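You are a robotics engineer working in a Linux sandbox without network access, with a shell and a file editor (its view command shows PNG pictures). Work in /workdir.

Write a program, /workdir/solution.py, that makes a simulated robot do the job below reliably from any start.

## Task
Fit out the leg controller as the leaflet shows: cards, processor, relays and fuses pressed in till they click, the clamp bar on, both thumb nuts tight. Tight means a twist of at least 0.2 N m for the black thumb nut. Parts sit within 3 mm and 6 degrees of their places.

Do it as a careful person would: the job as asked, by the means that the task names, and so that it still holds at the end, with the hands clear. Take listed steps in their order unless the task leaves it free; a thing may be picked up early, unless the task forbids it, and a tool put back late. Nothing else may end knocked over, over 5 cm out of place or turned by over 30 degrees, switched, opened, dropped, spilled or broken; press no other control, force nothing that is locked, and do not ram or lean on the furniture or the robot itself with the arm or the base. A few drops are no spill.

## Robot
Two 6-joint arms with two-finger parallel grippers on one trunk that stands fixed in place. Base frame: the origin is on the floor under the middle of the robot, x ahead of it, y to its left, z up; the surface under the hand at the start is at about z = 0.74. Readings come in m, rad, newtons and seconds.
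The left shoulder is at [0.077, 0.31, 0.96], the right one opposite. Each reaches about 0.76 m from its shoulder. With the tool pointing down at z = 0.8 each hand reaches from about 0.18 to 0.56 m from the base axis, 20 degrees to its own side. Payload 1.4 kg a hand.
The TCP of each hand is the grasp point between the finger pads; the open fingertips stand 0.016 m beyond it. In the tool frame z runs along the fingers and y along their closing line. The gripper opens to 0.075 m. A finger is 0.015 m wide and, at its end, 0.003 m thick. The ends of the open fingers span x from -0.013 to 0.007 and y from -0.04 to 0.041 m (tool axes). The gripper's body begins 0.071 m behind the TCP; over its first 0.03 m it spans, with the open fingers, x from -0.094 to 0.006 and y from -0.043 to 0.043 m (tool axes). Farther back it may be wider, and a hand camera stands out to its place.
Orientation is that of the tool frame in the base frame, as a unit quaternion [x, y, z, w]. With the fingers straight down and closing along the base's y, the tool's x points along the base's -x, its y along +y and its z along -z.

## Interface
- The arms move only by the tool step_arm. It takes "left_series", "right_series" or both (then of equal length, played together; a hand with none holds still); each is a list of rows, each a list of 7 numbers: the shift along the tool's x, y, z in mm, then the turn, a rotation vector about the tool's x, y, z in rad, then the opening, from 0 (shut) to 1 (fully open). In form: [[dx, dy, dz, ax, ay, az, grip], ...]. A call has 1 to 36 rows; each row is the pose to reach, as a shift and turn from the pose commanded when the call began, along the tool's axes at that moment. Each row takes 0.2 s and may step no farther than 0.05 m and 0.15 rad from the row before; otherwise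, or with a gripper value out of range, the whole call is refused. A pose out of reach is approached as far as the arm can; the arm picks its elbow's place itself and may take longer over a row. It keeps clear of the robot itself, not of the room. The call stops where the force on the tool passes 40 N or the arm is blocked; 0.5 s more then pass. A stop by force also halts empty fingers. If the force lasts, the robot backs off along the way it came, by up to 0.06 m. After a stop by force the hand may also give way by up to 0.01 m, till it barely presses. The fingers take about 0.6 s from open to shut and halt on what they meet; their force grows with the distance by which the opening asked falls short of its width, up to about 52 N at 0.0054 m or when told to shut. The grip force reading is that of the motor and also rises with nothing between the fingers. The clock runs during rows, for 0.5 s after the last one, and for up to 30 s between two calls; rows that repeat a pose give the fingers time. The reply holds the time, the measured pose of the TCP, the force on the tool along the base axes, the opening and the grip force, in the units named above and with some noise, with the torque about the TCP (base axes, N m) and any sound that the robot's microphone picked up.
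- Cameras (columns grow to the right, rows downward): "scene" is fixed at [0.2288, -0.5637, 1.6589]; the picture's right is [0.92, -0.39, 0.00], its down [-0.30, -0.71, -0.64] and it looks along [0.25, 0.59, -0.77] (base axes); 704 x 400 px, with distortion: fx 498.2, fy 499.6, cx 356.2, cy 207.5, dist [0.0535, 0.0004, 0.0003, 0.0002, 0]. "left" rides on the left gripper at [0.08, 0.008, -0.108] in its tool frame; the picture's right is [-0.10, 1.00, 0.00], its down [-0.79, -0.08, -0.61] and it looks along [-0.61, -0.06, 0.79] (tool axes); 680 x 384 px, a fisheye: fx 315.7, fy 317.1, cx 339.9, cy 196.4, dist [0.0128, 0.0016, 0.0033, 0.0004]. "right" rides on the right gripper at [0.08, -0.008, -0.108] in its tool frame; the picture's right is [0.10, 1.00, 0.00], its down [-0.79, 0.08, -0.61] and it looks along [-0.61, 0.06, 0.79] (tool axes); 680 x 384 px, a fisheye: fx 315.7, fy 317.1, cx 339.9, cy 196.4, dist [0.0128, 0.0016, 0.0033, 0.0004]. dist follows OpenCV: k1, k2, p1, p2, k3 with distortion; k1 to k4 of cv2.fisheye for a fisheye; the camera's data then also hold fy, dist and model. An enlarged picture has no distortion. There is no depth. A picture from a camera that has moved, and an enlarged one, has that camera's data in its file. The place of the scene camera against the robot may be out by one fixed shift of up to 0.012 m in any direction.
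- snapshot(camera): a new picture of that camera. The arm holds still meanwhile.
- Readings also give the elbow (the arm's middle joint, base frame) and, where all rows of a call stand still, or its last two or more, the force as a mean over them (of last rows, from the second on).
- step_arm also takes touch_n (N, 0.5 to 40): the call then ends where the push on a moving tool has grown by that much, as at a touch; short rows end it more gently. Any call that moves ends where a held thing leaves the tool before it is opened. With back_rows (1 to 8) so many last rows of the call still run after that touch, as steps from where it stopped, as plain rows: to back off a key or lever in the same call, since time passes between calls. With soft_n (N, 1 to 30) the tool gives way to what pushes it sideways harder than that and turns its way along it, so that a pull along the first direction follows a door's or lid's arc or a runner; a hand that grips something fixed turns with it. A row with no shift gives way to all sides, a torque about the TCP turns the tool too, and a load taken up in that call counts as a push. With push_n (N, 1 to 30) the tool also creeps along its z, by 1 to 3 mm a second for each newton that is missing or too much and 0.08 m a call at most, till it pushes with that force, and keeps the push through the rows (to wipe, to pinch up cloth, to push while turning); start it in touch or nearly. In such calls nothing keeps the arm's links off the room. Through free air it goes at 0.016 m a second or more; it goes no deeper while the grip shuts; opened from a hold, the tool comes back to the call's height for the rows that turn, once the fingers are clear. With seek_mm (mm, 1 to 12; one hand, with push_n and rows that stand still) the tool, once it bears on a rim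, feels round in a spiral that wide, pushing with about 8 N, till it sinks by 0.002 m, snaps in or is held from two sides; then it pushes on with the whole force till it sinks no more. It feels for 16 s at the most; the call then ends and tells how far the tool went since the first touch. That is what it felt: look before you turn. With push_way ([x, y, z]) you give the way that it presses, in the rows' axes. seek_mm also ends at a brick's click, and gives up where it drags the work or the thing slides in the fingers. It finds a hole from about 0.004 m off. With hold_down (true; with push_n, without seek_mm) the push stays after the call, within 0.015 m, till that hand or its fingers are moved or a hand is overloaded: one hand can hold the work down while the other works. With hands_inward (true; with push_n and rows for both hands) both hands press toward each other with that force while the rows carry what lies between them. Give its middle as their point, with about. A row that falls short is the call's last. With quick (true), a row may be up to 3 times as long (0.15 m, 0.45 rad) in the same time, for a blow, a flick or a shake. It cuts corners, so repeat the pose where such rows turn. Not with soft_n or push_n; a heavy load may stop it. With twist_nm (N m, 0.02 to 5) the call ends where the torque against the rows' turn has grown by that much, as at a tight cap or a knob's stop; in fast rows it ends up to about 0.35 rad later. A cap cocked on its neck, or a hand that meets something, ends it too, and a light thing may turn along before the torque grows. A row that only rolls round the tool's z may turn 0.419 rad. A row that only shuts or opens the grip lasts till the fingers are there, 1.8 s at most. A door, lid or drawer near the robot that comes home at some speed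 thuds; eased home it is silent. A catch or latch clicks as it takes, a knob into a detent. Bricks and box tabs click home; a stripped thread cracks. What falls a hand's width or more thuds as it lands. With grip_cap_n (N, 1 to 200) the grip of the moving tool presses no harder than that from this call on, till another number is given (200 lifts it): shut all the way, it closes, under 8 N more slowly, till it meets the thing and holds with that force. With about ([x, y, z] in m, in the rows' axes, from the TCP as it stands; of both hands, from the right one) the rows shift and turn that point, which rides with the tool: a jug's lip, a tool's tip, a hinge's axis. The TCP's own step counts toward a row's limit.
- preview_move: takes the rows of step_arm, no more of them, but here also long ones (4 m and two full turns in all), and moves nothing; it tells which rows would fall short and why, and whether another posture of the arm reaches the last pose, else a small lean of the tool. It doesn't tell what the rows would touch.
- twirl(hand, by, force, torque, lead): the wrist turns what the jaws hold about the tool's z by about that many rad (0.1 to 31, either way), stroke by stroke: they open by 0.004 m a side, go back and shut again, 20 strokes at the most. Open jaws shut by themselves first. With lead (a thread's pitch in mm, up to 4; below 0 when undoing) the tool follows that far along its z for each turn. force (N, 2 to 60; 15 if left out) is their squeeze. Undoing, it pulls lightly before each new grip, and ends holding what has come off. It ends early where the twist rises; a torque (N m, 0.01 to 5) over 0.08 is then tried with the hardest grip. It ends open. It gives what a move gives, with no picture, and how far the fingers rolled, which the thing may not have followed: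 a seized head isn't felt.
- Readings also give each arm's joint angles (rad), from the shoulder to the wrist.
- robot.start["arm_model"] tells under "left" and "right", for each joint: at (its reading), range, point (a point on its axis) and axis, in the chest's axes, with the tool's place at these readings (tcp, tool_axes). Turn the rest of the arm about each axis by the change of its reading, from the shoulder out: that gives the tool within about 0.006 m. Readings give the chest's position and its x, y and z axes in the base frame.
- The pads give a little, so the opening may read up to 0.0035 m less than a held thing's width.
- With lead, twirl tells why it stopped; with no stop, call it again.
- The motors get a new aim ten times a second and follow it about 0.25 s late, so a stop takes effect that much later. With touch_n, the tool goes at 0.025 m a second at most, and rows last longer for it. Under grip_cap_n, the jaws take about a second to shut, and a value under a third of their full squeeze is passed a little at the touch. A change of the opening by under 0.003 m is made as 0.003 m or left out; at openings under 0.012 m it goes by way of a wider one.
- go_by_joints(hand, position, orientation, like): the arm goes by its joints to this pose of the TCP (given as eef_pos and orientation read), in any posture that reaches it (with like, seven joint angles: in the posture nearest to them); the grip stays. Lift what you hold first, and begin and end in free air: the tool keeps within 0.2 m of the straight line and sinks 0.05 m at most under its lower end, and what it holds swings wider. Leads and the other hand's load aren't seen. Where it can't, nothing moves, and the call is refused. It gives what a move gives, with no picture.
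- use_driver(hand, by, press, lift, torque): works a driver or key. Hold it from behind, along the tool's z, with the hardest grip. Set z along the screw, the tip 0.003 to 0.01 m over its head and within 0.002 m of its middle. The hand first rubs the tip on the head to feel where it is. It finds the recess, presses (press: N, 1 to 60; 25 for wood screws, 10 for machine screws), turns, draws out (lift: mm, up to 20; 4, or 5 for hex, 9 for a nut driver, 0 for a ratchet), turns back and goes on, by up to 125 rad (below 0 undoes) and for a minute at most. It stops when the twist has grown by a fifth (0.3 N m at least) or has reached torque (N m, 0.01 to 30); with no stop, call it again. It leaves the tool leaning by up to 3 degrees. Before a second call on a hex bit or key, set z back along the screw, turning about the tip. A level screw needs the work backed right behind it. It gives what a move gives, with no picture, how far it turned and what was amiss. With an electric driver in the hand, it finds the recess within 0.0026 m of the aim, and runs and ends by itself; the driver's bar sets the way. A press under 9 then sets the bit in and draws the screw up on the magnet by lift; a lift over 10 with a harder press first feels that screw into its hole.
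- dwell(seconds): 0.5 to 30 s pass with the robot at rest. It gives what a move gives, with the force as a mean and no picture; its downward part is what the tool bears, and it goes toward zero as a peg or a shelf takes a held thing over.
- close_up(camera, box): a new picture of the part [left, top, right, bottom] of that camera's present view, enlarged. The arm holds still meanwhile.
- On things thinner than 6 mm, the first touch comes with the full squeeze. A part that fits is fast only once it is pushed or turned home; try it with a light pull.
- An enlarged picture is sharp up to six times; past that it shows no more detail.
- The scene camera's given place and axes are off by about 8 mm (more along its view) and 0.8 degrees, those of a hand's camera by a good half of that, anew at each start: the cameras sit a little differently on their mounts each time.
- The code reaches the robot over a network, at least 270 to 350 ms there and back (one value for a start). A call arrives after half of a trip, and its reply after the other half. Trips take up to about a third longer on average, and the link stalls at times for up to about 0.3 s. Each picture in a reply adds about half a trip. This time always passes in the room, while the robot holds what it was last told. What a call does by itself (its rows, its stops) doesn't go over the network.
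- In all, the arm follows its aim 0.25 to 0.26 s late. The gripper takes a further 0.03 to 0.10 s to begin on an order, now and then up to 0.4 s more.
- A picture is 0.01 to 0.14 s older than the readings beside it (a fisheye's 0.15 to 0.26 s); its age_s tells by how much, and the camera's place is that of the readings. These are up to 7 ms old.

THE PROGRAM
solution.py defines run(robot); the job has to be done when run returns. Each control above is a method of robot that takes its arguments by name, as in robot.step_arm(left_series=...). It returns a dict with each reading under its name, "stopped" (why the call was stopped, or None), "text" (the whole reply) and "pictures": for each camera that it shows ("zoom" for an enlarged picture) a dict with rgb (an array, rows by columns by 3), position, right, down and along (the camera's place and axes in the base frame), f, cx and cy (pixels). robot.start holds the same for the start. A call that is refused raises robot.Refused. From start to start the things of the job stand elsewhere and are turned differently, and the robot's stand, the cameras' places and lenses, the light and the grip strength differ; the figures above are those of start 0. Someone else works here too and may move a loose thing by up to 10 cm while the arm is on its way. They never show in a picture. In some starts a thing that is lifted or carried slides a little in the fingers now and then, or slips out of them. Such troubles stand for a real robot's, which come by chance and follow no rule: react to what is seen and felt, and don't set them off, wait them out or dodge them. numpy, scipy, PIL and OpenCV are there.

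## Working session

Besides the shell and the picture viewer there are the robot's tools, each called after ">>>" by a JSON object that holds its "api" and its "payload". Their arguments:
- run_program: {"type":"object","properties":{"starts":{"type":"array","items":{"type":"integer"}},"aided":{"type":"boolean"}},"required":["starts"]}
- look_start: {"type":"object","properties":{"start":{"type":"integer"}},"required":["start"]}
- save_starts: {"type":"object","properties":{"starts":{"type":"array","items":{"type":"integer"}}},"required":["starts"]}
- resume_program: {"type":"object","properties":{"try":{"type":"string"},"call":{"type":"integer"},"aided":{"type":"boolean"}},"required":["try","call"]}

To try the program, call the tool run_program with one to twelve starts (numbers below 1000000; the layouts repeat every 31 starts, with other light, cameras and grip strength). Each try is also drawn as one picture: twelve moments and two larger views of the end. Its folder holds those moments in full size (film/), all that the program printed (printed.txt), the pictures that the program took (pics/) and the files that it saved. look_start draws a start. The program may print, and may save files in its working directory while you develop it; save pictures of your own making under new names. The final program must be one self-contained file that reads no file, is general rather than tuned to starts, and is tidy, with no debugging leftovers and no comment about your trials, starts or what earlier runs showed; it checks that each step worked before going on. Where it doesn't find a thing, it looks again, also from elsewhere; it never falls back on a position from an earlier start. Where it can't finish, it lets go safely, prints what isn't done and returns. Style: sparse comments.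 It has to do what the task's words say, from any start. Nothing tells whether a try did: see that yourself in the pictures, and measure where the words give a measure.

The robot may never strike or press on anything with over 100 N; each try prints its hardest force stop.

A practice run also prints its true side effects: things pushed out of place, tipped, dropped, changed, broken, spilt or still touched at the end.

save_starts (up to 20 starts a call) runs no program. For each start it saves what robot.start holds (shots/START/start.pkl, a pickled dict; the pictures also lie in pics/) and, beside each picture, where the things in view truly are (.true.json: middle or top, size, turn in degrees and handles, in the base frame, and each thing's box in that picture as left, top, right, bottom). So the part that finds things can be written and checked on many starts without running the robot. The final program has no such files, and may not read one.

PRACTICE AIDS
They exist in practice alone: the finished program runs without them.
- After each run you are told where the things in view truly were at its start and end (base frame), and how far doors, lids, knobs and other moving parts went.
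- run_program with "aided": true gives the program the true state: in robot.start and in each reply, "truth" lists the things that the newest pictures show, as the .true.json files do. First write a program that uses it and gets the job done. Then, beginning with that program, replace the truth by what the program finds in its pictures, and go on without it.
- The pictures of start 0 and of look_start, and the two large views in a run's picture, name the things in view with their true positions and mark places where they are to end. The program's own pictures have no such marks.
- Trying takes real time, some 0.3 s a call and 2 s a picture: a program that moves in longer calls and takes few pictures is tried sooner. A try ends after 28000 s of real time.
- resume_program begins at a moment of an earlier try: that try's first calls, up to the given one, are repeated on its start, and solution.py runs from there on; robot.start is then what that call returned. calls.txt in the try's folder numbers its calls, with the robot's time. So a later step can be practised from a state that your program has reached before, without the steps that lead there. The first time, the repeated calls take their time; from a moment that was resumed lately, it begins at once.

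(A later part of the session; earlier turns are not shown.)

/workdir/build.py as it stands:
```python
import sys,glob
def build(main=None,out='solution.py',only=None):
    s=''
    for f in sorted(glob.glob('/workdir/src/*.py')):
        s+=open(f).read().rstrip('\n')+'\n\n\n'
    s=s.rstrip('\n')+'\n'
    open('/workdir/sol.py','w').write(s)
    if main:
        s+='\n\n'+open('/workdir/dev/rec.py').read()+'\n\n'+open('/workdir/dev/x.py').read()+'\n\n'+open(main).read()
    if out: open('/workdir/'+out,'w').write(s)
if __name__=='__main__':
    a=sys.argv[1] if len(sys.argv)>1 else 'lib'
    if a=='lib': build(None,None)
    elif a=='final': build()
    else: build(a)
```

```bash
cd /workdir; cat src/50_world* src/60_moves*
```

```text
# ---------------------------------------------------------------- what lies where

BENCH = (290, -660), (810, 680)
MARK_COLOURS = {CHASSIS: ('pcb', PCB_TOP), CARD_BOARD: ('mat', 11), FUSE_BOARD: ('mat', 11)}
LOOKALIKES = {'green': ('pcb', 'green'), 'red': ('red', 'orange'), 'orange': ('orange', 'red', 'brass'),
              'yellow': ('yellow', 'brass'), 'dark': MATERIALS}
WHITE = 200.0
VIEW_PLAY = 0.7


class Part:
    def __init__(self, kind, T, score):
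        self.kind, self.model, self.T, self.score = kind, kind.model, T, score
        self.arm = self.held = self.width = self.seat = None
        self.doubt, self.tried = 1.0, []

    @property
    def pose(self):
        if self.arm:
            return self.arm.pose @ self.held
        return self.T

    @property
    def centre(self):
        return apply(self.pose, self.model.centre)


class World:
    def __init__(self):
        self.estimate = Estimate()
        self.parts = []
        self.fixtures = []

    @property
    def chassis(self):
        return self.estimate.place(CHASSIS)

    def loose(self, kind=None):
        return [p for p in self.parts if p.arm is None and p.seat is None and kind in (None, p.kind)]

    def missing(self, kind):
        return len(kind.seats) - sum(p.kind is kind for p in self.parts)

    def marks(self):
        return [(model, self.estimate.place(model)) for model in self.estimate.found]

    def things(self, without=(), near=None, reach=70):
        """(model, pose) of all things but those named, or of those near a point."""
        out = [(model, T) for model, T in self.marks() + self.fixtures if model not in without]
        out += [(p.model, p.pose if p.seat is None else self.chassis @ p.seat) for p in self.parts if p not in without]
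        return [(m, T) for m, T in out if near is None or norm(apply(T, m.centre) - near) < m.radius + reach]

    def find_mark(self, model, view):
        """Search one view for the chassis or a board that is not known yet."""
        colour, height = MARK_COLOURS[model]
        ground = Ground(view, *BENCH, TABLE + height, 4.0)
        for other, T in self.marks():
            ground.open *= 1 - ground.cover(other, T, 8)
        if ground.mask(colour).sum() * 16 < 9000:
            return False
        starts = flat_guesses(model, colour, [ground], TABLE, 4)
        if not starts:
            return False
        held = stiffness(4, 20) if model is CHASSIS else stiffness([0.5, 0.5, 4], [12, 12, 2])
        starts = [shifted(T, d) for T in starts for d in ([0, 0, 0], [9, 0, 0], [-9, 0, 0], [0, 9, 0], [0, -9, 0])]
        fit = best_fit(model, starts, [view], error=12, held=held, count=400)
        if fit.quality < 0.45 or fit.seen < 120 or overlap(model, fit.T, colour, view)[0] < 0.55:
            return False
        if model is not CHASSIS:
            twin = FUSE_BOARD if model is CARD_BOARD else CARD_BOARD
            if fit_pose(twin, fit.T, [view], error=2, held=held, count=400).quality > fit.quality - 0.08:
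                return False
        self.estimate.add(model, fit.T)
        view.arm.correct(model, fit, view)
        view.arm.settled = True
        return True

    def find_leaflet(self, views):
        grounds = [Ground(view, *BENCH, TABLE, 6.0) for view in views]
        for ground in grounds:
            for model, T in self.marks():
                ground.open *= 1 - ground.cover(model, T, 8)
        fits = [fit_pose(LEAFLET, T, views, self.marks(), 30, stiffness([1, 1, 8], [25, 25, 2]), play=2)
                for T in flat_guesses(LEAFLET_FOOT, 'white', grounds, TABLE, 3)]
        fits = sorted((fit for fit in fits if fit.quality > 0.4), key=lambda fit: -fit.quality * fit.seen)
        self.fixtures = [(LEAFLET, fit.T) for fit in fits[:1]]

    def take_bearings(self, view):
        """Correct the estimate by the marks in a new view."""
        arm = view.arm
        if not arm.settled:
            if CHASSIS in self.estimate.found:
                self.recover(CHASSIS, view)
            else:
                self.find_mark(CHASSIS, view)
            if not arm.settled:
                return
            self.white_balance(view)
        for model, T in self.marks():
            if view.inside(view.project(apply(T, model.wire(12.0)))[0]).mean() > 0.15:
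                arm.locate(model, view, self.things([model], apply(T, model.centre), 140))

    def review(self, views):
        """Put earlier views right by what is known now."""
        for view in views:
            self.estimate.moved(view.arm.hand, np.ones(6))
            view.T = view.arm.pose_at(view.q) @ view.arm.mount
            self.take_bearings(view)
            self.estimate.moved(view.arm.hand, np.ones(6))

    def recover(self, model, view):
        """Find a known mark again where the arm's or the mark's place is far out."""
        colour, height = MARK_COLOURS[model]
        known = self.estimate.place(model)
        ground = Ground(view, known[:2, 3] - 260, known[:2, 3] + 260, TABLE + height, 4.0)
        starts = [T for T in flat_guesses(model, colour, [ground], TABLE, 4) if angle(T[:3, :3], known[:3, :3]) < 1]
        starts = [shifted(T, d) for T in starts + [known]
                  for d in ([0, 0, 0], [9, 0, 0], [-9, 0, 0], [0, 9, 0], [0, -9, 0])]
        fit = best_fit(model, starts, [view], self.things([model]), error=12, held=stiffness(4, 20), count=400)
        if fit.quality < 0.45 or fit.seen < 100:
            return False
        view.arm.correct(model, fit, view)
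        view.arm.settled = True
        return True

    def white_balance(self, view):
        spots = np.array([(x + a, y + b, z) for x, y, z in CARD_SEATS for a in (-4, 4) for b in range(-20, 21, 4)])
        uv = view.project(apply(self.chassis, spots))[0]
        uv = uv[view.inside(uv, 2) & (view.cast(self.marks(), uv)[1] == MAT['white'])]
        if len(uv) > 15:
            view.arm.white = np.median(view.sample(uv[None])[0], axis=0) / view.gain
            view.arm.gain = np.clip(WHITE / view.arm.white, 0.75, 1.8)
            view.balance(view.arm.gain)

    def score(self, kind, fit, others):
        """How well a fitted pose agrees with the pictures' edges and colours, and with resting on something."""
        shares, areas = np.array([overlap(kind.model, fit.T, kind.colours[0], v, others) for v in fit.views]).T
        return fit.quality * float(shares @ areas / (areas.sum() + 20)) * self.rests(kind, fit.T, others)

    def rests(self, kind, T, others):
        if T[2, 3] > TABLE + 110 or any(p.arm and norm(p.centre - T[:3, 3]) < 60 for p in self.parts):
            return 1.0
        pts = kind.model.wire(3.0)
        world = apply(T, pts)
        gaps = np.min([world[:, 2] - TABLE] + [m.distance(apply(inv(S), world)) for m, S in others], axis=0)
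        sunk = -min(gaps[pts[:, 2] >= 0].min(), (world[:, 2] - TABLE).min())
        return float(step(sunk, 9, 2.5) * step(gaps.min(), 12, 3)) * 0.7 + 0.3

    def best_views(self, point, views, others, count=3):
        """Up to `count` views that show a point large, unhidden and from different sides."""
        rated = []
        ring = np.array([[0, 0, 8], [12, 0, 6], [-12, 0, 6], [0, 12, 6], [0, -12, 6]])
        for view in views:
            uv, depth = view.project(point + ring)
            shown = view.inside(uv, 3) & (view.cast(others, uv)[0] > depth - 15)
            if shown.mean() > 0.5:
                rated.append((shown.mean() ** 2 * view.f / depth[0], unit(view.T[:3, 3] - point), view))
        out = []
        while rated and len(out) < count:
            _, way, view = rated.pop(int(np.argmax([r[0] for r in rated])))
            out.append(view)
            rated = [(worth * (0.5 + 0.5 * step(norm(w - way), 0.05, 0.4)), w, v) for worth, w, v in rated]
        return out

    def recognise(self, kind, point, views, others, starts=()):
        """The part of that kind near the point, as it fits best; its doubt is how near another way of lying comes."""
        starts = list(starts)
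        for view in views[:2]:
            starts += guesses(kind.model, kind.colours, view, point, others, reach=kind.model.radius / 3, keep=7)
        found = self.candidates(kind, starts, views, others)
        if found[0].score > 0.12:
            starts = kind.tumbled(kind.laid_flat(found[0].T))
            if np.abs(found[0].T[2, :3]).max() < math.cos(12 * DEG):
                starts += kind.tumbled(found[0].T)
            found += self.candidates(kind, starts, views, others)
        best = max(found, key=lambda part: part.score)
        best.doubt = max([0] + [p.score / (best.score + 1e-6) for p in found if kind.turn(p.T, best.T) > 25 * DEG])
        return best

    def candidates(self, kind, starts, views, others):
        rough = [fit_pose(kind.model, T, views, others, 5, stiffness(15, 6), 90, finest=1, play=VIEW_PLAY)
                 for T in starts]
        kept = []
        for fit in sorted(rough, key=lambda fit: -self.score(kind, fit, others)):
            if len(kept) < 4 and all(kind.turn(fit.T, k.T) > 6 * DEG or norm(fit.centre - k.centre) > 2 for k in kept):
                kept.append(fit)
        return sorted((self.refine(kind, fit.T, fit.views, others) for fit in kept), key=lambda part: -part.score)

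    def refine(self, kind, T, views, others, error=2.0):
        fit = fit_pose(kind.model, T, views, others, error, stiffness(10, 4), 160, play=VIEW_PLAY)
        return Part(kind, fit.T, self.score(kind, fit, others))

    def find_in_holders(self, views, kinds):
        for kind, board, place in HOLDERS:
            if kind in kinds and self.missing(kind) and board in self.estimate.found:
                T = self.estimate.place(board) @ pose(None, place)
                centre = apply(T, kind.model.centre)
                others = self.things(near=centre)
                shown = self.best_views(centre, views, others)
                if shown and all(norm(p.centre - centre) > 10 for p in self.parts):
                    part = self.refine(kind, T, shown, others, 3)
                    DEBUG and part.score > 0.1 and print('   holder', kind.name, centre.round(), round(part.score, 2))
                    if part.score > 0.27:
                        self.parts.append(part)

    def unexplained(self, ground, colour):
        covered = np.zeros(ground.open.shape, np.uint8)
        for model, T in self.things():
            if model is CHASSIS or model not in MARK_COLOURS:
                covered |= ground.cover(model, T, 2, LOOKALIKES.get(colour, ()) if model is CHASSIS else None)
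        return ground.open * (1 - covered)

    def lift(self, point, colour, views):
        """Slide a point along the best view's ray to where the other views have that colour, too."""
        eye = views[0].T[:3, 3]
        floor = TABLE + (PCB_TOP if np.all(np.abs(apply(inv(self.chassis), point)[:2]) < [120, 75]) else 0)
        heights = floor + np.arange(4, 42, 2.0)
        along = eye + (point - eye) * ((heights - eye[2]) / (point[2] - eye[2]))[:, None]
        cloud = along[:, None] + np.array(list(itertools.product((-9, -3, 3, 9), (-9, -3, 3, 9), (0,))))
        agree = sum(v.mask(colour, v.project(cloud)[0], v.level_for(point, 3)).mean(1) for v in views)
        weight = np.exp(12 * (agree - agree.max()) - 0.5 * ((heights - floor - 18) / 12) ** 2)
        return weight @ along / weight.sum()

    def refresh(self, views, but=()):
        """Put the loose parts that the views show right, and forget those that are gone."""
        for part in self.loose():
            others = self.things([part], part.centre)
            shown = self.best_views(part.centre, views, others)
            if part not in but and part.kind is not BARS and len(shown) > 1:
                found = self.refine(part.kind, part.T, shown, others, 4)
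                if found.score < 0.2:
                    self.parts.remove(part)
                elif found.score > part.score - 0.1:
                    part.T, part.score = found.T, found.score

    def find_bar(self, views, grounds):
        for start in flat_guesses(BAR, 'orange', grounds, TABLE + 15, 1):
            centre = apply(start, BAR.centre)
            others = self.things(near=centre, reach=130)
            shown = [self.best_views(apply(start, [x, 0, 8]), views, others, 2) for x in (-90, 0, 90)]
            shown = list(dict.fromkeys(v for some in shown for v in some))
            starts = [shifted(start, start[:3, :3] @ [x, 0, z]) for x in (-12, 0, 12) for z in (-12, 4)]
            fit = best_fit(BAR, starts, shown, others, error=9, held=stiffness([3, 3, 5], 12), play=VIEW_PLAY)
            score = self.score(BARS, fit, others) if shown else 0
            if score > 0.25:
                self.parts.append(Part(BARS, fit.T, score))

    def find_parts(self, views, low, high, kinds=KINDS):
        """Add the parts that show in the views, between two corners, and are not known yet."""
        grounds = [Ground(view, low, high, TABLE + 18, 2.0) for view in views]
        if BARS in kinds and self.missing(BARS):
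            self.find_bar(views, grounds)
        self.find_in_holders(views, kinds)
        kinds = [k for k in kinds if k is not BARS]
        for colour in dict.fromkeys(k.colours[0] for k in kinds):
            masks, spent = None, np.ones(grounds[0].open.shape, np.float32)
            for _ in range(9):
                wanted = [k for k in kinds if k.colours[0] == colour and self.missing(k)]
                if not wanted:
                    break
                masks = masks or [g.mask(colour) for g in grounds]
                opens = [self.unexplained(g, colour) for g in grounds]
                evidence = cv2.GaussianBlur(sum(m * o for m, o in zip(masks, opens)), (0, 0), 3)
                evidence *= spent / (cv2.GaussianBlur(sum(g.open for g in grounds), (0, 0), 3) + 0.3)
                at = np.unravel_index(evidence.argmax(), evidence.shape)
                if evidence[at] < 0.12:
                    break
                point = grounds[0].point(at)
                others = self.things(near=point)
                shown = self.best_views(point, views, others)
                cv2.circle(spent, (int(at[1]), int(at[0])), 7, 0, -1)
                if shown:
                    point = self.lift(point, colour, shown)
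                    found = [self.recognise(k, point, shown, others) for k in wanted]
                    part = max(found, key=lambda p: p.score)
                    DEBUG and print('   cand', colour, point.round(), round(float(evidence[at]), 2), len(shown), [round(float(p.score), 2) for p in found])
                    if part.score > 0.25:
                        self.parts.append(part)
# ---------------------------------------------------------------- getting about, and looking round

PARKED = {hand: ik(hand, pose(DOWN, [270, SIDE[hand] * 450, 980]))[0] for hand in HANDS}
UNKNOWN = Model([box((350, 800), (-600, 600), (TABLE, TABLE + STUD_TOP), 'mat')])
SURVEY = [(500, 30), (430, 110), (610, 110), (610, 300), (430, 300), (430, 490), (610, 490)]


class Scout:
    def __init__(self, robot):
        self.robot, self.world = robot, World()
        self.arms = [Arm(robot, hand, self.world.estimate) for hand in HANDS]
        self.random = np.random.default_rng(0)

    def other(self, arm):
        return self.arms[1 - self.arms.index(arm)]

    def release(self, arm):
        part, arm.part = arm.part, None
        if part:
            part.T, part.arm = part.pose, None

    def lose(self, part, how):
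        if part.arm:
            self.release(part.arm)
        self.world.parts.remove(part)
        raise Lost(f'the {part.kind.name} {how}', part.centre)

    def heights(self, *without):
        things = self.world.things([*without, *(arm.part for arm in self.arms)])
        return Heights(things if self.world.parts else things + [(UNKNOWN, np.eye(4))])

    def clearances(self, arm, heights, way):
        """How far the hand and its load stay from everything, along a way through joint readings."""
        qs = np.vstack([np.linspace(a, b, int(np.abs(b - a).max() / 0.04) + 2) for a, b in zip(way, way[1:])])
        poses = np.array([arm.pose_at(q) for q in qs])
        pts = hand_at(poses, max(arm.gap, arm.opening), HAND_POINTS)
        if arm.part:
            pts = np.concatenate([pts, spread(poses @ arm.part.held, arm.part.model.wire(8.0))], 1)
        other = self.other(arm)
        finger, body = hand_distance(apply(inv(other.pose), pts), other.gap)
        links = np.array([arm_links(arm.hand, q) for q in qs])[:, :, None] - arm_links(other.hand, other.q)
        free = np.minimum.reduce([heights.above(pts, 14), finger, body, pts[..., 0] - 90]).min(1)
        if other.part:
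            free = np.minimum(free, np.linalg.norm(pts - other.part.centre, axis=2).min(1) - 15)
        return np.minimum(free, np.linalg.norm(links, axis=3).min((1, 2)) - 100), poses[:, :3, 3]

    def travel(self, arm, goal, hold=3):
        """Go to the given joint readings, over and round all that is in the way."""
        heights, start, up = self.heights(), ik(arm.hand, arm.aim)[0], np.array([0, -1.0, 0, 0, 0, 0])
        ways = [[start, goal]]
        for d in (0.12, 0.25, 0.45):
            ways += [[start, (start + goal) / 2 + d * up, goal], [start, start + d * up, goal + d * up, goal]]
        back = [arm.joints_at(backed(arm.pose_at(q), 60)) for q in (start, goal)]
        (out, _), (back_in, _) = [(q, m) if m > 0 else (end, 0) for (q, m), end in zip(back, (start, goal))]
        for d in (0, 0.25, 0.45):
            ways.append([start, out, out + d * up, back_in + d * up, back_in, goal])
        ways.append([start, out, out + 0.3 * up, PARKED[arm.hand], back_in + 0.3 * up, back_in, goal])
        shortfalls = []
        for way in ways:
            free, path = self.clearances(arm, heights, way)
            need = np.minimum.reduce([np.full(len(free), 22.0)] + [
                free[k] - 2 + 0.2 * np.linalg.norm(path - path[k], axis=1) for k in (0, -1)])
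            shortfalls.append((need - free).max())
            if shortfalls[-1] <= 0:
                break
        DEBUG and len(shortfalls) > 1 and print('      way', np.round(shortfalls))
        if min(shortfalls) > 14 or free[-1] < -12:
            raise Trouble(f'the {arm.hand} arm has no free way')
        arm.sweep(ways[int(np.argmin(shortfalls))][1:], hold)

    def go(self, arm, T, hold=3):
        q, margin = arm.joints_at(T)
        if margin < -0.02:
            raise Trouble(f'a place is out of the {arm.hand} arm\'s reach')
        self.travel(arm, q, hold)

    def park(self, arm):
        if np.abs(arm.q - PARKED[arm.hand]).max() > 0.15:
            self.travel(arm, PARKED[arm.hand], hold=0)

    def look(self, arm, point=None, radius=None):
        view = arm.look(point, radius)
        self.world.take_bearings(view)
        return view

    def view_of(self, point, distance, radius=None, earlier=(), arms=None):
        """Take a picture of a place with the free hand that is best put for it."""
        heights, eyes = self.heights(), [view.T[:3, 3] for view in earlier]
        options = [(*vantage(arm, heights, point, distance, eyes), arm) for arm in arms or self.arms if not arm.part]
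        q, _, arm = min(options, key=lambda o: o[1] - 0.005 * SIDE[o[2].hand] * point[1])
        if q is None:
            raise Trouble('a place cannot be looked at')
        self.park(self.other(arm))
        arm.opening = FULL_GAP
        self.travel(arm, q)
        return self.look(arm, point, radius) if radius else self.look(arm)

    def ready(self):
        """Learn where each camera sits, and clear the table."""
        unsure = [arm for arm in self.arms if not arm.calibrate()]
        for arm in self.arms:
            self.park(arm)
        for arm in unsure:
            for x, y in SURVEY[::-1]:
                self.view_of(np.array([x, SIDE[arm.hand] * y, TABLE]), 320, arms=[arm])
                if arm.calibrate():
                    break
            self.park(arm)

    def survey(self, wander=0.0):
        """Look over the whole bench, and note what is found."""
        world, views = self.world, []
        for arm in sorted(self.arms, key=lambda a: -np.abs(a.q - PARKED[a.hand]).max()):
            for k, (x, y) in enumerate(SURVEY):
                point = np.append([x, SIDE[arm.hand] * y] + wander * self.random.uniform(-1, 1, 2), TABLE + 15)
                views.append(self.view_of(point, 320 if k else 370, earlier=views[-1:] * (wander > 0), arms=[arm]))
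                for board in (CARD_BOARD, FUSE_BOARD):
                    if arm.settled and board not in world.estimate.found:
                        world.find_mark(board, views[-1])
        if not all(arm.settled for arm in self.arms):
            raise Trouble('the chassis was not found')
        world.estimate.fix(CHASSIS)
        world.review(views)
        if not world.fixtures:
            world.find_leaflet(views)
        world.refresh(views)
        world.find_parts(views, *BENCH)

    def search_near(self, point, reach):
        views = []
        for x, y in ((-1, 0), (0, 1), (1, 0), (0, -1)):
            views.append(self.view_of(np.append(point[:2] + 0.4 * reach * np.array([x, y]), TABLE + 15),
                                      200 + reach, earlier=views))
        self.world.refresh(views)
        self.world.find_parts(views, point[:2] - reach - 40, point[:2] + reach + 40)

    def inspect(self, part):
        """Look at a loose part closely from several sides, till it is sure how it lies."""
        world, views, kind = self.world, [], part.kind
        centre = part.centre
        while len(views) < 2 or (len(views) < 4 and (found.score < 0.35 or found.doubt > 0.88)):
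            views.append(self.view_of(centre, 170 + part.model.radius, 45 + part.model.radius, views))
            if len(views) > 1:
                others = world.things([part], centre, 50 + part.model.radius)
                if kind is BARS:
                    found = world.refine(kind, part.T, views, others, 8)
                    found.doubt = 0
                else:
                    found = world.recognise(kind, centre, views, others, [part.T])
                DEBUG and print('    inspect', kind.name, round(found.score, 2), round(found.doubt, 2), fmt(found.T), round(kind.turn(found.T, part.T) / DEG), (found.centre - centre).round(1))
                if found.score < 0.1:
                    break
        if found.score < 0.22:
            self.lose(part, 'is not where it was')
        part.T, part.score = found.T, found.score
        world.refresh(views, [part])
        world.find_parts(views, centre[:2] - 70, centre[:2] + 70)
```

```bash
cd /workdir; cat dev/rec.py dev/x.py dev/j4.py dev/b2.py dev/k4.py dev/hv.py dev/re.py dev/ed.py
```

```text
import pickle as _pk, time as _time, os as _os
np.set_printoptions(precision=2, suppress=True, linewidth=170)
class Rec:
    def __init__(s, robot, pics=True):
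        s.robot = robot; s.start = robot.start; s.Refused = robot.Refused
        s.f = open('log.pk', 'wb'); s.n = 0; s.pics = pics; s.F = None
        s.put('start', {}, robot.start)
    def put(s, name, k, r):
        r = dict(r)
        P = {}
        for c, p in (r.get('pictures') or {}).items():
            p = dict(p)
            rgb = p.pop('rgb')
            if s.pics: p['png'] = cv2.imencode('.jpg', rgb[..., ::-1], [cv2.IMWRITE_JPEG_QUALITY, 98, cv2.IMWRITE_JPEG_SAMPLING_FACTOR, cv2.IMWRITE_JPEG_SAMPLING_FACTOR_444])[1]
            P[c] = p
        r['pictures'] = P
        _pk.dump((s.n, name, k, r), s.f); s.f.flush()
    def note(s, k, **r):
        _pk.dump((s.n, 'note', k, r), s.f); s.f.flush()
    def __getattr__(s, name):
        fn = getattr(s.robot, name)
        def call(**k):
            if name == 'close_up' and s.F is not None:
                _os.makedirs('st', exist_ok=True); save(s, f'st/{s.n}.pk', F=s.F)
            r = fn(**k); s.n += 1
            s.put(name, k, r)
            return r
        return call
def rpose(r, h):
    return pose(Rotation.from_quat(r[h + '_orientation']).as_matrix(), np.array(r[h + '_eef_pos']) * 1000)
def _named():
    out = {}
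    for k, v in list(globals().items()):
        if isinstance(v, dict) and k.isupper():
            out.update({f'{k}:{j}': w for j, w in v.items() if type(w).__name__ in ('Model', 'Kind')})
        elif isinstance(v, list) and k == 'FUSE_KINDS':
            out.update({f'{k}:{j}': w for j, w in enumerate(v)})
        elif type(v).__name__ in ('Model', 'Kind') or (isinstance(v, type) and v.__module__ == Rec.__module__): out[k] = v
    return out
def save(robot, name, **k):
    ids = {id(v): n for n, v in _named().items()}; ids[id(robot)] = 'ROBOT'
    class P(_pk.Pickler):
        def persistent_id(s, o):
            if type(o).__name__ == 'View': return 'NONE'
            if isinstance(o, dict) and 'pictures' in o and o['pictures']: return 'NONE'
            return ids.get(id(o))
    with open(name if '.' in name else f'/workdir/tmp/{name}.pk', 'wb') as f: P(f).dump(k)
def restore(robot, name):
    G = _named(); G['ROBOT'] = robot; G['NONE'] = None
    class U(_pk.Unpickler):
        def persistent_load(s, n): return G[n]
    return U(open(name if '.' in name else f'/workdir/tmp/{name}.pk', 'rb')).load()
DEBUG = True
def fmt(T): return f'{T[:3, 3].round(1)}r{(rotvec(T[:3, :3]) / DEG).round(1)}'.replace('  ', ' ').replace('[ ', '[')
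_print = print
_DBG = []
def print(*a):
    if not _DBG: _DBG.append(open('dbg.txt', 'w') if 'runs/' in _os.getcwd() else __import__('sys').stdout)
    _print(f'{REC[0].n if REC else 0:4d}', *a, flush=True, file=_DBG[0])
REC = []
def point(robot, **k):
    save(robot, f'ck{robot.n}.pk', **k); print('CHECKPOINT', robot.n)
import traceback
def res(robot, run, n):
    robot = Rec(robot); REC.append(robot); robot.n = n
    F = robot.F = restore(robot, f'/workdir/runs/{run}/st/{n}.pk')['F']
    return robot, F
def run(robot):
    robot = Rec(robot); REC.append(robot); t0 = _time.time()
    F = robot.F = Fitter(robot); F.ready(); F.survey()
    try:
        for kind in KINDS[:-2]:
            for _ in kind.seats:
                F.persist(F.fit, kind)
                print('time', round(_time.time() - t0), round(_time.process_time()))
    except Exception:
        print(traceback.format_exc()[-900:])
def run(robot):
    robot = Rec(robot); REC.append(robot); t0 = _time.time()
    F = robot.F = Fitter(robot); F.ready(); F.survey()
    try:
        F.persist(F.fit, BARS)
        seats = F.free_seats(NUTS); part = F.persist(F.fetch, NUTS, seats); seat = F.bring(part, seats); arm = part.arm
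        F.hover(part, seat)
        print('lean', math.acos(-arm.pose[2, 2]) / DEG, fmt(inv(part.held)), fmt(seat))
        F.land(part, seat, np.zeros(2)); F.watch(part, seat)
        arm.feel(8, 3)
        F.watch(part, seat)
    except Exception:
        print(traceback.format_exc()[-900:])
def short(r): return [l for l in r['text'].split('\n') if not l.startswith(('right', 'chest', 'left_joint', 'left_elbow', 'truth'))]
def nut(robot, F, arm):
    r = robot.close_up(camera='left', box=[220, 100, 460, 340])
    print([(t.get('middle'), t.get('turned') or t.get('turn')) for t in (r['truth'] if isinstance(r['truth'], list) else r['truth']['things']) if 'nut' in str(t.get('name'))] if 0 else [t for t in r['truth'] if 'nut' in str(t)])
def run(robot):
    robot, F = res(robot, '029_start0', 96)
    arm = F.arms[0]; part = arm.part; seat = NUTS.seats[0]
    nut(robot, F, arm)
    for k in range(5):
        r = robot.twirl(hand='left', by=9.0, lead=1.0, force=15, torque=0.3); print(short(r))
        nut(robot, F, arm)
        if 'twist' in str(r['stopped']) or 'tight' in r['text']: break
# python3 -m dev.hv RUN:call ... : held part drawn on the picture of that call (state just before it)
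from dev.re import *
ims=[]
for a in sys.argv[1:]:
    run,n=a.split(':'); n=int(n); run=runname(run+'*') if '_' not in run else run
    r,d=state(run,n-1); F=d['F']; k=r.L[n][2]; arm=F.arms[HANDS.index(k['camera'])]
    view=F.look(arm)
    held=[a.part for a in F.arms if a.part]
    part=held[0] if held else min(F.world.parts,key=lambda p:norm(p.centre-arm.pose[:3,3]))
    others=F.surroundings(part,arm)
    im=draw(view,[(part.model,part.pose)],others,a)
    ims.append(cv2.resize(im,(520,520),interpolation=cv2.INTER_AREA))
mont(ims,'/workdir/tmp/a.png',min(3,len(ims)))
from dev.vis import *
import sol,glob,io,pickle
exec(open('/workdir/dev/rec.py').read().replace("class Rec:","class Rec:"),sol.__dict__); exec(open('/workdir/dev/x.py').read(),sol.__dict__)
class Replay:
    def __init__(s,run,n):
        s.L=[e for e in load(run,False) if e[1]!='note']; s.n=n; s.start=s.L[0][3]
    def __getattr__(s,name):
        def call(**k):
            s.n+=1; e=s.L[s.n]; assert e[0]==s.n and e[1]==name,(s.n,e[1],name)
            for p in e[3].get('pictures',{}).values(): rgb(p)
            return e[3]
        return call
def runname(p): return glob.glob(f'/workdir/runs/{p}')[0].split('/')[-1]
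def state(run,n):
    r=Replay(run,n); d=sol.restore(r,(glob.glob(f'/workdir/runs/{run}/ck{n}.pk')+[f'/workdir/runs/{run}/st/{n}.pk'])[0]); sol.REC[:]=[r]; return r,d
def sub(f,a,b):
    f='/workdir/src/'+f if '/' not in f else f
    s=open(f).read(); assert s.count(a)==1,(f,a,s.count(a)); open(f,'w').write(s.replace(a,b))
def between_(f,a,b,new):
    f='/workdir/src/'+f if '/' not in f else f
    s=open(f).read(); assert s.count(a)==1,(f,a,s.count(a)); i=s.index(a); j=len(s) if b is None else s.index(b,i+1)
    open(f,'w').write(s[:i]+new+s[j:])
```

```bash
cd /workdir; export OMP_NUM_THREADS=1 OPENBLAS_NUM_THREADS=1; python3 build.py dev/j4.py
```

```text
(no output)
```

>>> {"api": "run_program", "payload": {"starts": [0,9,14,8], "aided": true}}

```text
start 0: the program ran to its end; ended at 623 s after 312 calls; force stops 0; side effects: ctl card is still touched; picture: runs/031_start0/film.png
truly, at the start (base frame, m): leg controller chassis middle [0.47, 0.054, 0.785], turned 34.0 degrees; orange clamp bar middle [0.538, 0.33, 0.763], turned -90.0 degrees; purple motor card middle [0.472, 0.412, 0.775], turned -90.0 degrees; purple motor card middle [0.472, 0.356, 0.775], turned -90.0 degrees; purple motor card middle [0.503, 0.297, 0.765], turned 102.0 degrees; purple motor card middle [0.433, 0.219, 0.756], turned 62.0 degrees; yellow blade fuse middle [0.637, -0.267, 0.756], turned 0.0 degrees; green blade fuse middle [0.447, -0.171, 0.755], turned 55.0 degrees; orange blade fuse middle [0.599, -0.318, 0.755], turned 21.0 degrees; red blade fuse middle [0.508, -0.223, 0.755], turned 148.0 degrees; blue power relay middle [0.409, -0.282, 0.751], turned 71.0 degrees; blue power relay middle [0.43, -0.372, 0.751], turned -57.0 degrees;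 red processor module middle [0.556, -0.156, 0.764], turned -90.0 degrees; black thumb nut middle [0.646, 0.341, 0.747], turned -87.0 degrees; black thumb nut middle [0.582, 0.403, 0.758], turned 71.0 degrees; motor card board middle [0.53, 0.33, 0.753], turned -90.0 degrees
truly, at the end (base frame, m): leg controller chassis middle [0.47, 0.054, 0.785], turned 34.0 degrees; orange clamp bar middle [0.538, 0.33, 0.763], turned -90.0 degrees; purple motor card middle [0.404, 0.06, 0.787], turned 34.0 degrees; purple motor card middle [0.434, 0.08, 0.787], turned 34.0 degrees; purple motor card middle [0.393, -0.119, 0.859], turned -53.0 degrees; purple motor card middle [0.433, 0.219, 0.756], turned 61.0 degrees; yellow blade fuse middle [0.637, -0.267, 0.756], turned 0.0 degrees; green blade fuse middle [0.447, -0.171, 0.755], turned 55.0 degrees; orange blade fuse middle [0.599, -0.318, 0.755], turned 21.0 degrees; red blade fuse middle [0.508, -0.223, 0.755], turned 148.0 degrees; blue power relay middle [0.409, -0.282, 0.751], turned 71.0 degrees; blue power relay middle [0.43, -0.372, 0.751], turned -57.0 degrees; red processor module middle [0.556, -0.156, 0.764], turned -90.0 degrees; black thumb nut middle [0.646, 0.341, 0.747], turned -87.0 degrees; black thumb nut middle [0.582, 0.403, 0.758], turned 71.0 degrees; fuse and relay board middle [0.53, -0.228, 0.753], turned -90.0 degrees

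start 9: the program ran to its end; ended at 1137 s after 500 calls; force stops 0; side effects: ctl fuse orange is still touched; picture: runs/031_start9/film.png
truly, at the start (base frame, m): leg controller chassis middle [0.52, 0.05, 0.785], turned -90.0 degrees; orange clamp bar middle [0.554, 0.328, 0.763], turned -89.0 degrees; purple motor card middle [0.487, 0.409, 0.775], turned -89.0 degrees; purple motor card middle [0.488, 0.353, 0.775], turned -89.0 degrees; purple motor card middle [0.489, 0.297, 0.775], turned -89.0 degrees; purple motor card middle [0.49, 0.241, 0.775], turned -89.0 degrees; yellow blade fuse middle [0.451, -0.292, 0.755], turned -77.0 degrees; green blade fuse middle [0.483, -0.093, 0.75], turned 93.0 degrees; orange blade fuse middle [0.48, -0.379, 0.744], turned -85.0 degrees; red blade fuse middle [0.462, -0.232, 0.755], turned -27.0 degrees; blue power relay middle [0.507, -0.312, 0.762], turned 175.0 degrees; blue power relay middle [0.561, -0.369, 0.755], turned -102.0 degrees; red processor module middle [0.533, -0.202, 0.765], turned -170.0 degrees; black thumb nut middle [0.601, 0.418, 0.758], turned -11.0 degrees; black thumb nut middle [0.595, 0.32, 0.758], turned -176.0 degrees; motor card board middle [0.546, 0.328, 0.753], turned -89.0 degrees
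truly, at the end (base frame, m): leg controller chassis middle [0.52, 0.05, 0.785], turned -90.0 degrees; orange clamp bar middle [0.554, 0.328, 0.763], turned -89.0 degrees; purple motor card middle [0.562, 0.101, 0.788], turned -90.0 degrees; purple motor card middle [0.562, 0.065, 0.787], turned -90.0 degrees; purple motor card middle [0.562, 0.029, 0.787], turned -90.0 degrees; purple motor card middle [0.562, -0.007, 0.788], turned -90.0 degrees; yellow blade fuse middle [0.451, -0.292, 0.755], turned -77.0 degrees; green blade fuse middle [0.483, -0.093, 0.75], turned 94.0 degrees; orange blade fuse middle [0.449, -0.086, 0.851], turned -105.0 degrees; red blade fuse middle [0.482, 0.074, 0.78], turned 90.0 degrees; blue power relay middle [0.482, -0.012, 0.781], turned -90.0 degrees; blue power relay middle [0.483, -0.05, 0.782], turned 90.0 degrees; red processor module middle [0.482, 0.032, 0.776], turned -90.0 degrees; black thumb nut middle [0.601, 0.418, 0.758], turned -11.0 degrees; black thumb nut middle [0.595, 0.32, 0.758], turned -176.0 degrees; fuse and relay board middle [0.53, -0.23, 0.753], turned -90.0 degrees

start 14: the program ran to its end; ended at 2309 s after 997 calls; force stops 1, the hardest at 40 N; side effects: ctl relay is still touched; picture: runs/031_start14/film.png
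truly, at the start (base frame, m): leg controller chassis middle [0.518, 0.067, 0.785], turned -1.0 degrees; orange clamp bar middle [0.545, 0.345, 0.763], turned -79.0 degrees; purple motor card middle [0.465, 0.413, 0.775], turned -79.0 degrees; purple motor card middle [0.476, 0.358, 0.775], turned -79.0 degrees; purple motor card middle [0.46, 0.321, 0.763], turned -79.0 degrees; purple motor card middle [0.503, 0.214, 0.756], turned 174.0 degrees; yellow blade fuse middle [0.518, -0.28, 0.755], turned 28.0 degrees; green blade fuse middle [0.48, -0.065, 0.744], turned -105.0 degrees; orange blade fuse middle [0.745, -0.345, 0.744], turned -167.0 degrees; red blade fuse middle [0.484, -0.179, 0.755], turned -8.0 degrees; blue power relay middle [0.573, -0.206, 0.762], turned 150.0 degrees; blue power relay middle [0.401, -0.209, 0.754], turned 170.0 degrees; red processor module middle [0.522, -0.097, 0.76], turned 23.0 degrees; black thumb nut middle [0.45, 0.448, 0.758], turned -66.0 degrees; black thumb nut middle [0.63, 0.226, 0.751], turned 162.0 degrees; motor card board middle [0.537, 0.344, 0.753], turned -79.0 degrees
truly, at the end (base frame, m): leg controller chassis middle [0.505, 0.073, 0.785], turned 0.0 degrees; orange clamp bar middle [0.546, 0.345, 0.763], turned -79.0 degrees; purple motor card middle [0.453, 0.115, 0.787], turned 0.0 degrees; purple motor card middle [0.489, 0.115, 0.787], turned 0.0 degrees; purple motor card middle [0.525, 0.115, 0.787], turned 0.0 degrees; purple motor card middle [0.561, 0.115, 0.787], turned 0.0 degrees; yellow blade fuse middle [0.518, -0.28, 0.755], turned 28.0 degrees; green blade fuse middle [0.48, -0.065, 0.744], turned -105.0 degrees; orange blade fuse middle [0.745, -0.345, 0.744], turned -167.0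 degrees; red blade fuse middle [0.484, -0.179, 0.755], turned -8.0 degrees; blue power relay middle [0.567, 0.035, 0.781], turned 0.0 degrees; blue power relay middle [0.628, 0.032, 0.825], turned 179.0 degrees; red processor module middle [0.523, 0.035, 0.776], turned 0.0 degrees; black thumb nut middle [0.45, 0.448, 0.758], turned -66.0 degrees; black thumb nut middle [0.631, 0.226, 0.751], turned 162.0 degrees; controller leaflet middle [0.796, 0.121, 0.873], turned -86.0 degrees

start 8: the program ran to its end; ended at 3220 s after 1259 calls; force stops 0; side effects: ctl fuse red is still touched; picture: runs/031_start8/film.png
truly, at the start (base frame, m): leg controller chassis middle [0.511, 0.059, 0.785], turned 160.0 degrees; orange clamp bar middle [0.523, 0.33, 0.763], turned -83.0 degrees; purple motor card middle [0.447, 0.403, 0.775], turned -83.0 degrees; purple motor card middle [0.454, 0.347, 0.775], turned -83.0 degrees; purple motor card middle [0.501, 0.274, 0.764], turned -173.0 degrees; purple motor card middle [0.467, 0.236, 0.775], turned -83.0 degrees; yellow blade fuse middle [0.462, -0.382, 0.744], turned -46.0 degrees; green blade fuse middle [0.51, -0.137, 0.755], turned 35.0 degrees; orange blade fuse middle [0.635, -0.369, 0.744], turned -165.0 degrees; red blade fuse middle [0.559, -0.092, 0.75], turned 89.0 degrees; blue power relay middle [0.516, -0.255, 0.762], turned -19.0 degrees; blue power relay middle [0.597, -0.094, 0.758], turned 90.0 degrees; red processor module middle [0.555, -0.158, 0.764], turned -90.0 degrees; black thumb nut middle [0.413, 0.464, 0.753], turned 18.0 degrees; black thumb nut middle [0.567, 0.318, 0.758], turned 3.0 degrees; motor card board middle [0.514, 0.329, 0.753], turned -83.0 degrees
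truly, at the end (base frame, m): leg controller chassis middle [0.512, 0.059, 0.785], turned 160.0 degrees; orange clamp bar middle [0.523, 0.33, 0.763], turned -82.0 degrees; purple motor card middle [0.512, 0.014, 0.787], turned 160.0 degrees; purple motor card middle [0.478, 0.027, 0.787], turned 160.0 degrees; purple motor card middle [0.546, 0.002, 0.787], turned 160.0 degrees; purple motor card middle [0.444, 0.039, 0.787], turned 160.0 degrees; yellow blade fuse middle [0.462, -0.382, 0.744], turned -46.0 degrees; green blade fuse middle [0.51, -0.137, 0.755], turned 35.0 degrees; orange blade fuse middle [0.635, -0.369, 0.744], turned -165.0 degrees; red blade fuse middle [0.544, 0.085, 0.815], turned -20.0 degrees; blue power relay middle [0.467, 0.116, 0.782], turned 160.0 degrees; blue power relay middle [0.431, 0.129, 0.782], turned 160.0 degrees; red processor module middle [0.508, 0.101, 0.776], turned 160.0 degrees; black thumb nut middle [0.413, 0.464, 0.753], turned 18.0 degrees; black thumb nut middle [0.567, 0.318, 0.758], turned 3.0 degrees; controller leaflet middle [0.802, 0.07, 0.873], turned -84.0 degrees
```

```bash
cd /workdir; grep -v -e holder -e cand runs/031_start0/dbg.txt | cut -c1-190 | tail -130
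```

```text
  98       ! None snap
  98     press 12 [0.6 0.9 -2.7]r[0.9 -0.1 -0.1] [ 3.59 -1.56 12.68] 0.09
 103   seated 0.74 [0.2 -0.1 -0.1]r[0.4 -0.4 -0.1]
 103 time 153 27
 103       way [26. -2.]
 104       anchored [-0.9  0.4  2.1] 0.1
 108     inspect motor card 0.78 0.25 [495.4 286.3 761.9]r[-33.7 67.7 69.8] 0 [-0.1  0.6  0.3]
 108   plan motor card 12.4 ('left', '[-11.7  8.5 15.2]r[75.7 58.1 58.1]', np.float64(45.5), '[494.2 297.5 779.7]r[34.9 169.  29.2]')
 108       way [ 20.   1. -11.]
 110     sight 0.74 133 0.96 1217 [ 0.8 -2.   0.9] 0.3
 113     sight 0.74 129 0.95 1149 [ 0.2 -0.2  0.6] 0.0
 119     shut 44.4 45.5
 122     hold 0.79 [-0.1 -0.4 -0. ]r[0.1 -0.  0.2] 44.4 0.3
 122   bring left inf 7.5 ('[-6.6 0. 36.5]r[0. 150.  0.]', '[383. -108.3 855.1]r[33.4 47.2 -52.8]')
 122       way [49. 20. -2.]
 124     hold 0.36 [-0. 0. 0.]r[-0.1 -0.1 -0.1] 44.4 0.0
 126     sight 0.72 26 0.89 170 [ 0.3  0.2 -0.3] 0.3
 131     sight 0.72 16 0.83 96 [ 0.1 -0.1  0. ] 0.3
 131     sight 0.72 16 0.76 99 [ 0.  -0.1  0.7] 0.6
 131     sight 0.72 14 0.8 99 [-0.  -0.  -0.2] 0.6
 133 TROUBLE Trouble the motor card does not show as expected
 136     hold 0.37 [-0. -0. -0.]r[-0. -0. -0.1] 44.4 0.0
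 136   bring left inf 7.5 ('[-6.6 0. 36.5]r[0. 150.  0.]', '[383. -108.3 855.1]r[33.4 47.2 -52.8]')
 139     hold 0.37 [-0. -0. -0.]r[-0. -0. -0.1] 44.4 0.0
 141     sight 0.71 29 0.87 180 [ 0.4  0.2 -0.5] 0.6
 147     sight 0.7 16 0.85 99 [-0.  -0.1 -0.1] 0.2
 147     sight 0.75 19 0.85 102 [ 0.1 -0.3 -0.8] 0.7
 147     sight 0.65 17 0.83 102 [ 0.  -0.2 -0.9] 0.2
 149 TROUBLE Trouble the motor card does not show as expected
 152     hold 0.33 [-0. 0. 0.]r[-0. -0. -0.1] 44.4 0.0
 152   bring left inf 7.5 ('[-6.6 0. 36.5]r[0. 150.  0.]', '[383. -108.3 855.1]r[33.4 47.2 -52.8]')
 155     hold 0.33 [0. -0. -0.]r[-0. -0. -0.1] 44.4 0.0
 157     sight 0.67 31 0.87 186 [ 0.6  0.1 -0.4] 0.4
 163     sight 0.64 21 0.72 118 [ 0.1 -0.4  0. ] 0.4
 163     sight 0.68 18 0.72 121 [ 0.7 -1.  -5. ] 1.0
 163     sight 0.63 18 0.72 121 [ 1.1 -1.2 -7.4] 1.7
 165 TROUBLE Trouble the motor card does not show as expected
 168     hold 0.31 [0. -0. 0.]r[-0. -0.1 -0.1] 44.4 0.0
 168   bring left inf 7.5 ('[-6.6 0. 36.5]r[0. 150.  0.]', '[383. -108.3 855.1]r[33.4 47.2 -52.8]')
 171     hold 0.32 [-0. 0. -0.]r[-0. -0. -0.1] 44.4 0.0
 173     sight 0.71 31 0.85 192 [ 0.2  0.  -0.4] 0.3
 179     sight 0.7 17 0.77 108 [ 0.2 -0.1  0. ] 0.1
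 179     sight 0.73 18 0.78 99 [-0.5  0.5  4.1] 1.6
 179     sight 0.67 18 0.77 112 [  1.5  -2.1 -15.8] 0.7
 181 TROUBLE Trouble the motor card does not show as expected
 184     hold 0.33 [-0. 0. -0.]r[0.  0. -0.1] 44.4 0.0
 184   bring left inf 7.5 ('[-6.6 0. 36.5]r[0. 150.  0.]', '[383. -108.3 855.1]r[33.4 47.2 -52.8]')
 187     hold 0.34 [-0. 0. -0.]r[-0. -0. -0.1] 44.4 0.0
 189     sight 0.73 29 0.91 192 [ 0.4  0.2 -0.1] 0.6
 196     sight 0.76 18 0.81 108 [ 0.1 -0.2 -0.1] 0.2
 196     sight 0.67 18 0.7 108 [-0.4  0.2  4.2] 1.0
 196     sight 0.76 17 0.77 108 [ 0.3 -0.4 -1.8] 0.5
 198 TROUBLE Trouble the motor card does not show as expected
 201     hold 0.34 [0.1 -0.1 -0. ]r[-0. -0. -0.1] 44.4 0.0
 201   bring left inf 7.5 ('[-6.6 0. 36.5]r[0. 150.  0.]', '[383. -108.3 855.1]r[33.4 47.2 -52.8]')
 204     hold 0.35 [-0. 0. -0.]r[0. -0. -0.1] 44.4 0.0
 206     sight 0.67 31 0.88 192 [ 0.3  0.1 -0.3] 0.3
 213     sight 0.66 17 0.75 108 [ 0.1 -0.2  0. ] 0.5
 213     sight 0.72 17 0.76 115 [ 0.8 -0.8 -4.8] 0.8
 213     sight 0.64 16 0.76 108 [ 0.1 -0.1 -0. ] 1.0
 215 TROUBLE Trouble the motor card does not show as expected
 218     hold 0.33 [0.1 -0.1 0. ]r[-0. -0. -0.1] 44.4 0.0
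 218   bring left inf 7.5 ('[-6.6 0. 36.5]r[0. 150.  0.]', '[383. -108.3 855.1]r[33.4 47.2 -52.8]')
 221     hold 0.33 [-0. 0. -0.]r[0. -0. -0.1] 44.4 0.0
 223     sight 0.65 31 0.83 192 [ 0.5 -0.  -0.5] 0.4
 229     sight 0.62 19 0.74 115 [ 0.1 -0.2  0. ] 0.6
 229     sight 0.66 19 0.73 118 [ 0.8 -1.  -6.4] 0.7
 229     sight 0.74 16 0.66 121 [  1.4  -2.4 -16.8] 1.2
 231 TROUBLE Trouble the motor card does not show as expected
 234     hold 0.31 [-0. -0. -0.]r[-0. -0. -0.1] 44.4 0.0
 234   bring left inf 7.5 ('[-6.6 0. 36.5]r[0. 150.  0.]', '[383. -108.3 855.1]r[33.4 47.2 -52.8]')
 237     hold 0.33 [-0. 0. -0.]r[0. -0. -0.1] 44.4 0.0
 239     sight 0.73 33 0.88 208 [ 0.4  0.1 -0.5] 0.5
 246     sight 0.62 18 0.73 115 [ 0.1 -0.3  0.1] 0.7
 246     sight 0.72 17 0.73 112 [ 0.2 -0.5 -1.4] 0.5
 246     sight 0.7 18 0.74 112 [ 0.3 -0.6 -1.9] 0.4
 248 TROUBLE Trouble the motor card does not show as expected
 251     hold 0.32 [0. -0. -0.]r[-0. -0. -0.1] 44.4 0.0
 251   bring left inf 7.5 ('[-6.6 0. 36.5]r[0. 150.  0.]', '[383. -108.3 855.1]r[33.4 47.2 -52.8]')
 254     hold 0.33 [0. -0. -0.]r[-0. -0. -0.1] 44.4 0.0
 256     sight 0.74 25 0.81 173 [ 0.3  0.1 -0.2] 0.5
 262     sight 0.71 16 0.82 102 [0.2 0.  0. ] 0.3
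 262     sight 0.64 16 0.8 102 [0.1 0.  0.7] 0.2
 262     sight 0.66 16 0.83 102 [ 0.1  0.1 -0.1] 0.6
 264 TROUBLE Trouble the motor card does not show as expected
 267     hold 0.33 [-0. -0. 0.]r[-0. -0. -0.1] 44.4 0.0
 267   bring left inf 7.5 ('[-6.6 0. 36.5]r[0. 150.  0.]', '[383. -108.3 855.1]r[33.4 47.2 -52.8]')
 270     hold 0.33 [0. -0. -0.]r[-0. -0. -0.1] 44.4 0.0
 272     sight 0.65 31 0.81 198 [ 0.6 -0.1 -0.3] 0.5
 278     sight 0.62 21 0.75 118 [ 0.4 -0.3  0.1] 0.4
 278     sight 0.64 19 0.75 115 [ 0.2 -0.2  0.7] 0.1
 278     sight 0.65 19 0.7 121 [  1.6  -2.3 -16.4] 1.1
 280 TROUBLE Trouble the motor card does not show as expected
 283     hold 0.34 [0. -0. -0.]r[-0. -0. -0.1] 44.4 0.0
 283   bring left inf 7.5 ('[-6.6 0. 36.5]r[0. 150.  0.]', '[383. -108.3 855.1]r[33.4 47.2 -52.8]')
 286     hold 0.33 [0. -0. 0.]r[-0. -0.1 -0.1] 44.4 0.0
 288     sight 0.69 28 0.85 189 [ 0.6  0.  -0.1] 0.3
 294     sight 0.64 19 0.74 124 [ 0.2 -0.3  0. ] 0.1
 294     sight 0.68 21 0.73 127 [ 0.4 -0.7 -2.1] 0.8
 294     sight 0.68 21 0.75 124 [ 0.4 -0.7 -1.5] 0.7
 296 TROUBLE Trouble the motor card does not show as expected
 299     hold 0.33 [-0. 0. 0.]r[-0. -0. -0.1] 44.4 0.0
 299   bring left inf 7.5 ('[-6.6 0. 36.5]r[0. 150.  0.]', '[383. -108.3 855.1]r[33.4 47.2 -52.8]')
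 302     hold 0.34 [-0. -0. -0.]r[-0. -0. -0.1] 44.4 0.0
 304     sight 0.73 33 0.89 208 [ 0.4  0.  -0.5] 0.8
 310     sight 0.7 17 0.8 108 [ 0.1 -0.4  0. ] 0.1
 310     sight 0.65 15 0.77 108 [ 0.7 -1.1 -6.4] 0.3
 310     sight 0.73 16 0.74 118 [  1.4  -2.4 -16.4] 0.7
 312 TROUBLE Trouble the motor card does not show as expected
 312 Traceback (most recent call last):
  File "solution.py", line 2550, in run
    F.persist(F.fit, kind)
    ~~~~~~~~~^^^^^^^^^^^^^
  File "solution.py", line 2470, in persist
    raise trouble
  File "solution.py", line 2466, in persist
    return action(*args)
  File "solution.py", line 2434, in fit
    seat = self.bring(part, seats)
  File "solution.py", line 2327, in bring
    self.hand_over(part, grasp, place)
    ~~~~~~~~~~~~~~^^^^^^^^^^^^^^^^^^^^
  File "solution.py", line 2245, in hand_over
    T = self.close_in(taker, part, part.pose, grasp, -goal[:3, 2], 6)
  File "solution.py", line 2140, in close_in
    T = self.sight(part, T, self.look(arm, (T @ grasp.T)[:3, 3], radius), 2.5)
  File "solution.py", line 2132, in sight
    raise Trouble(f'the {part.kind.name} does not show as expected')
<run_path>.Trouble: the motor card does not show as expected
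```

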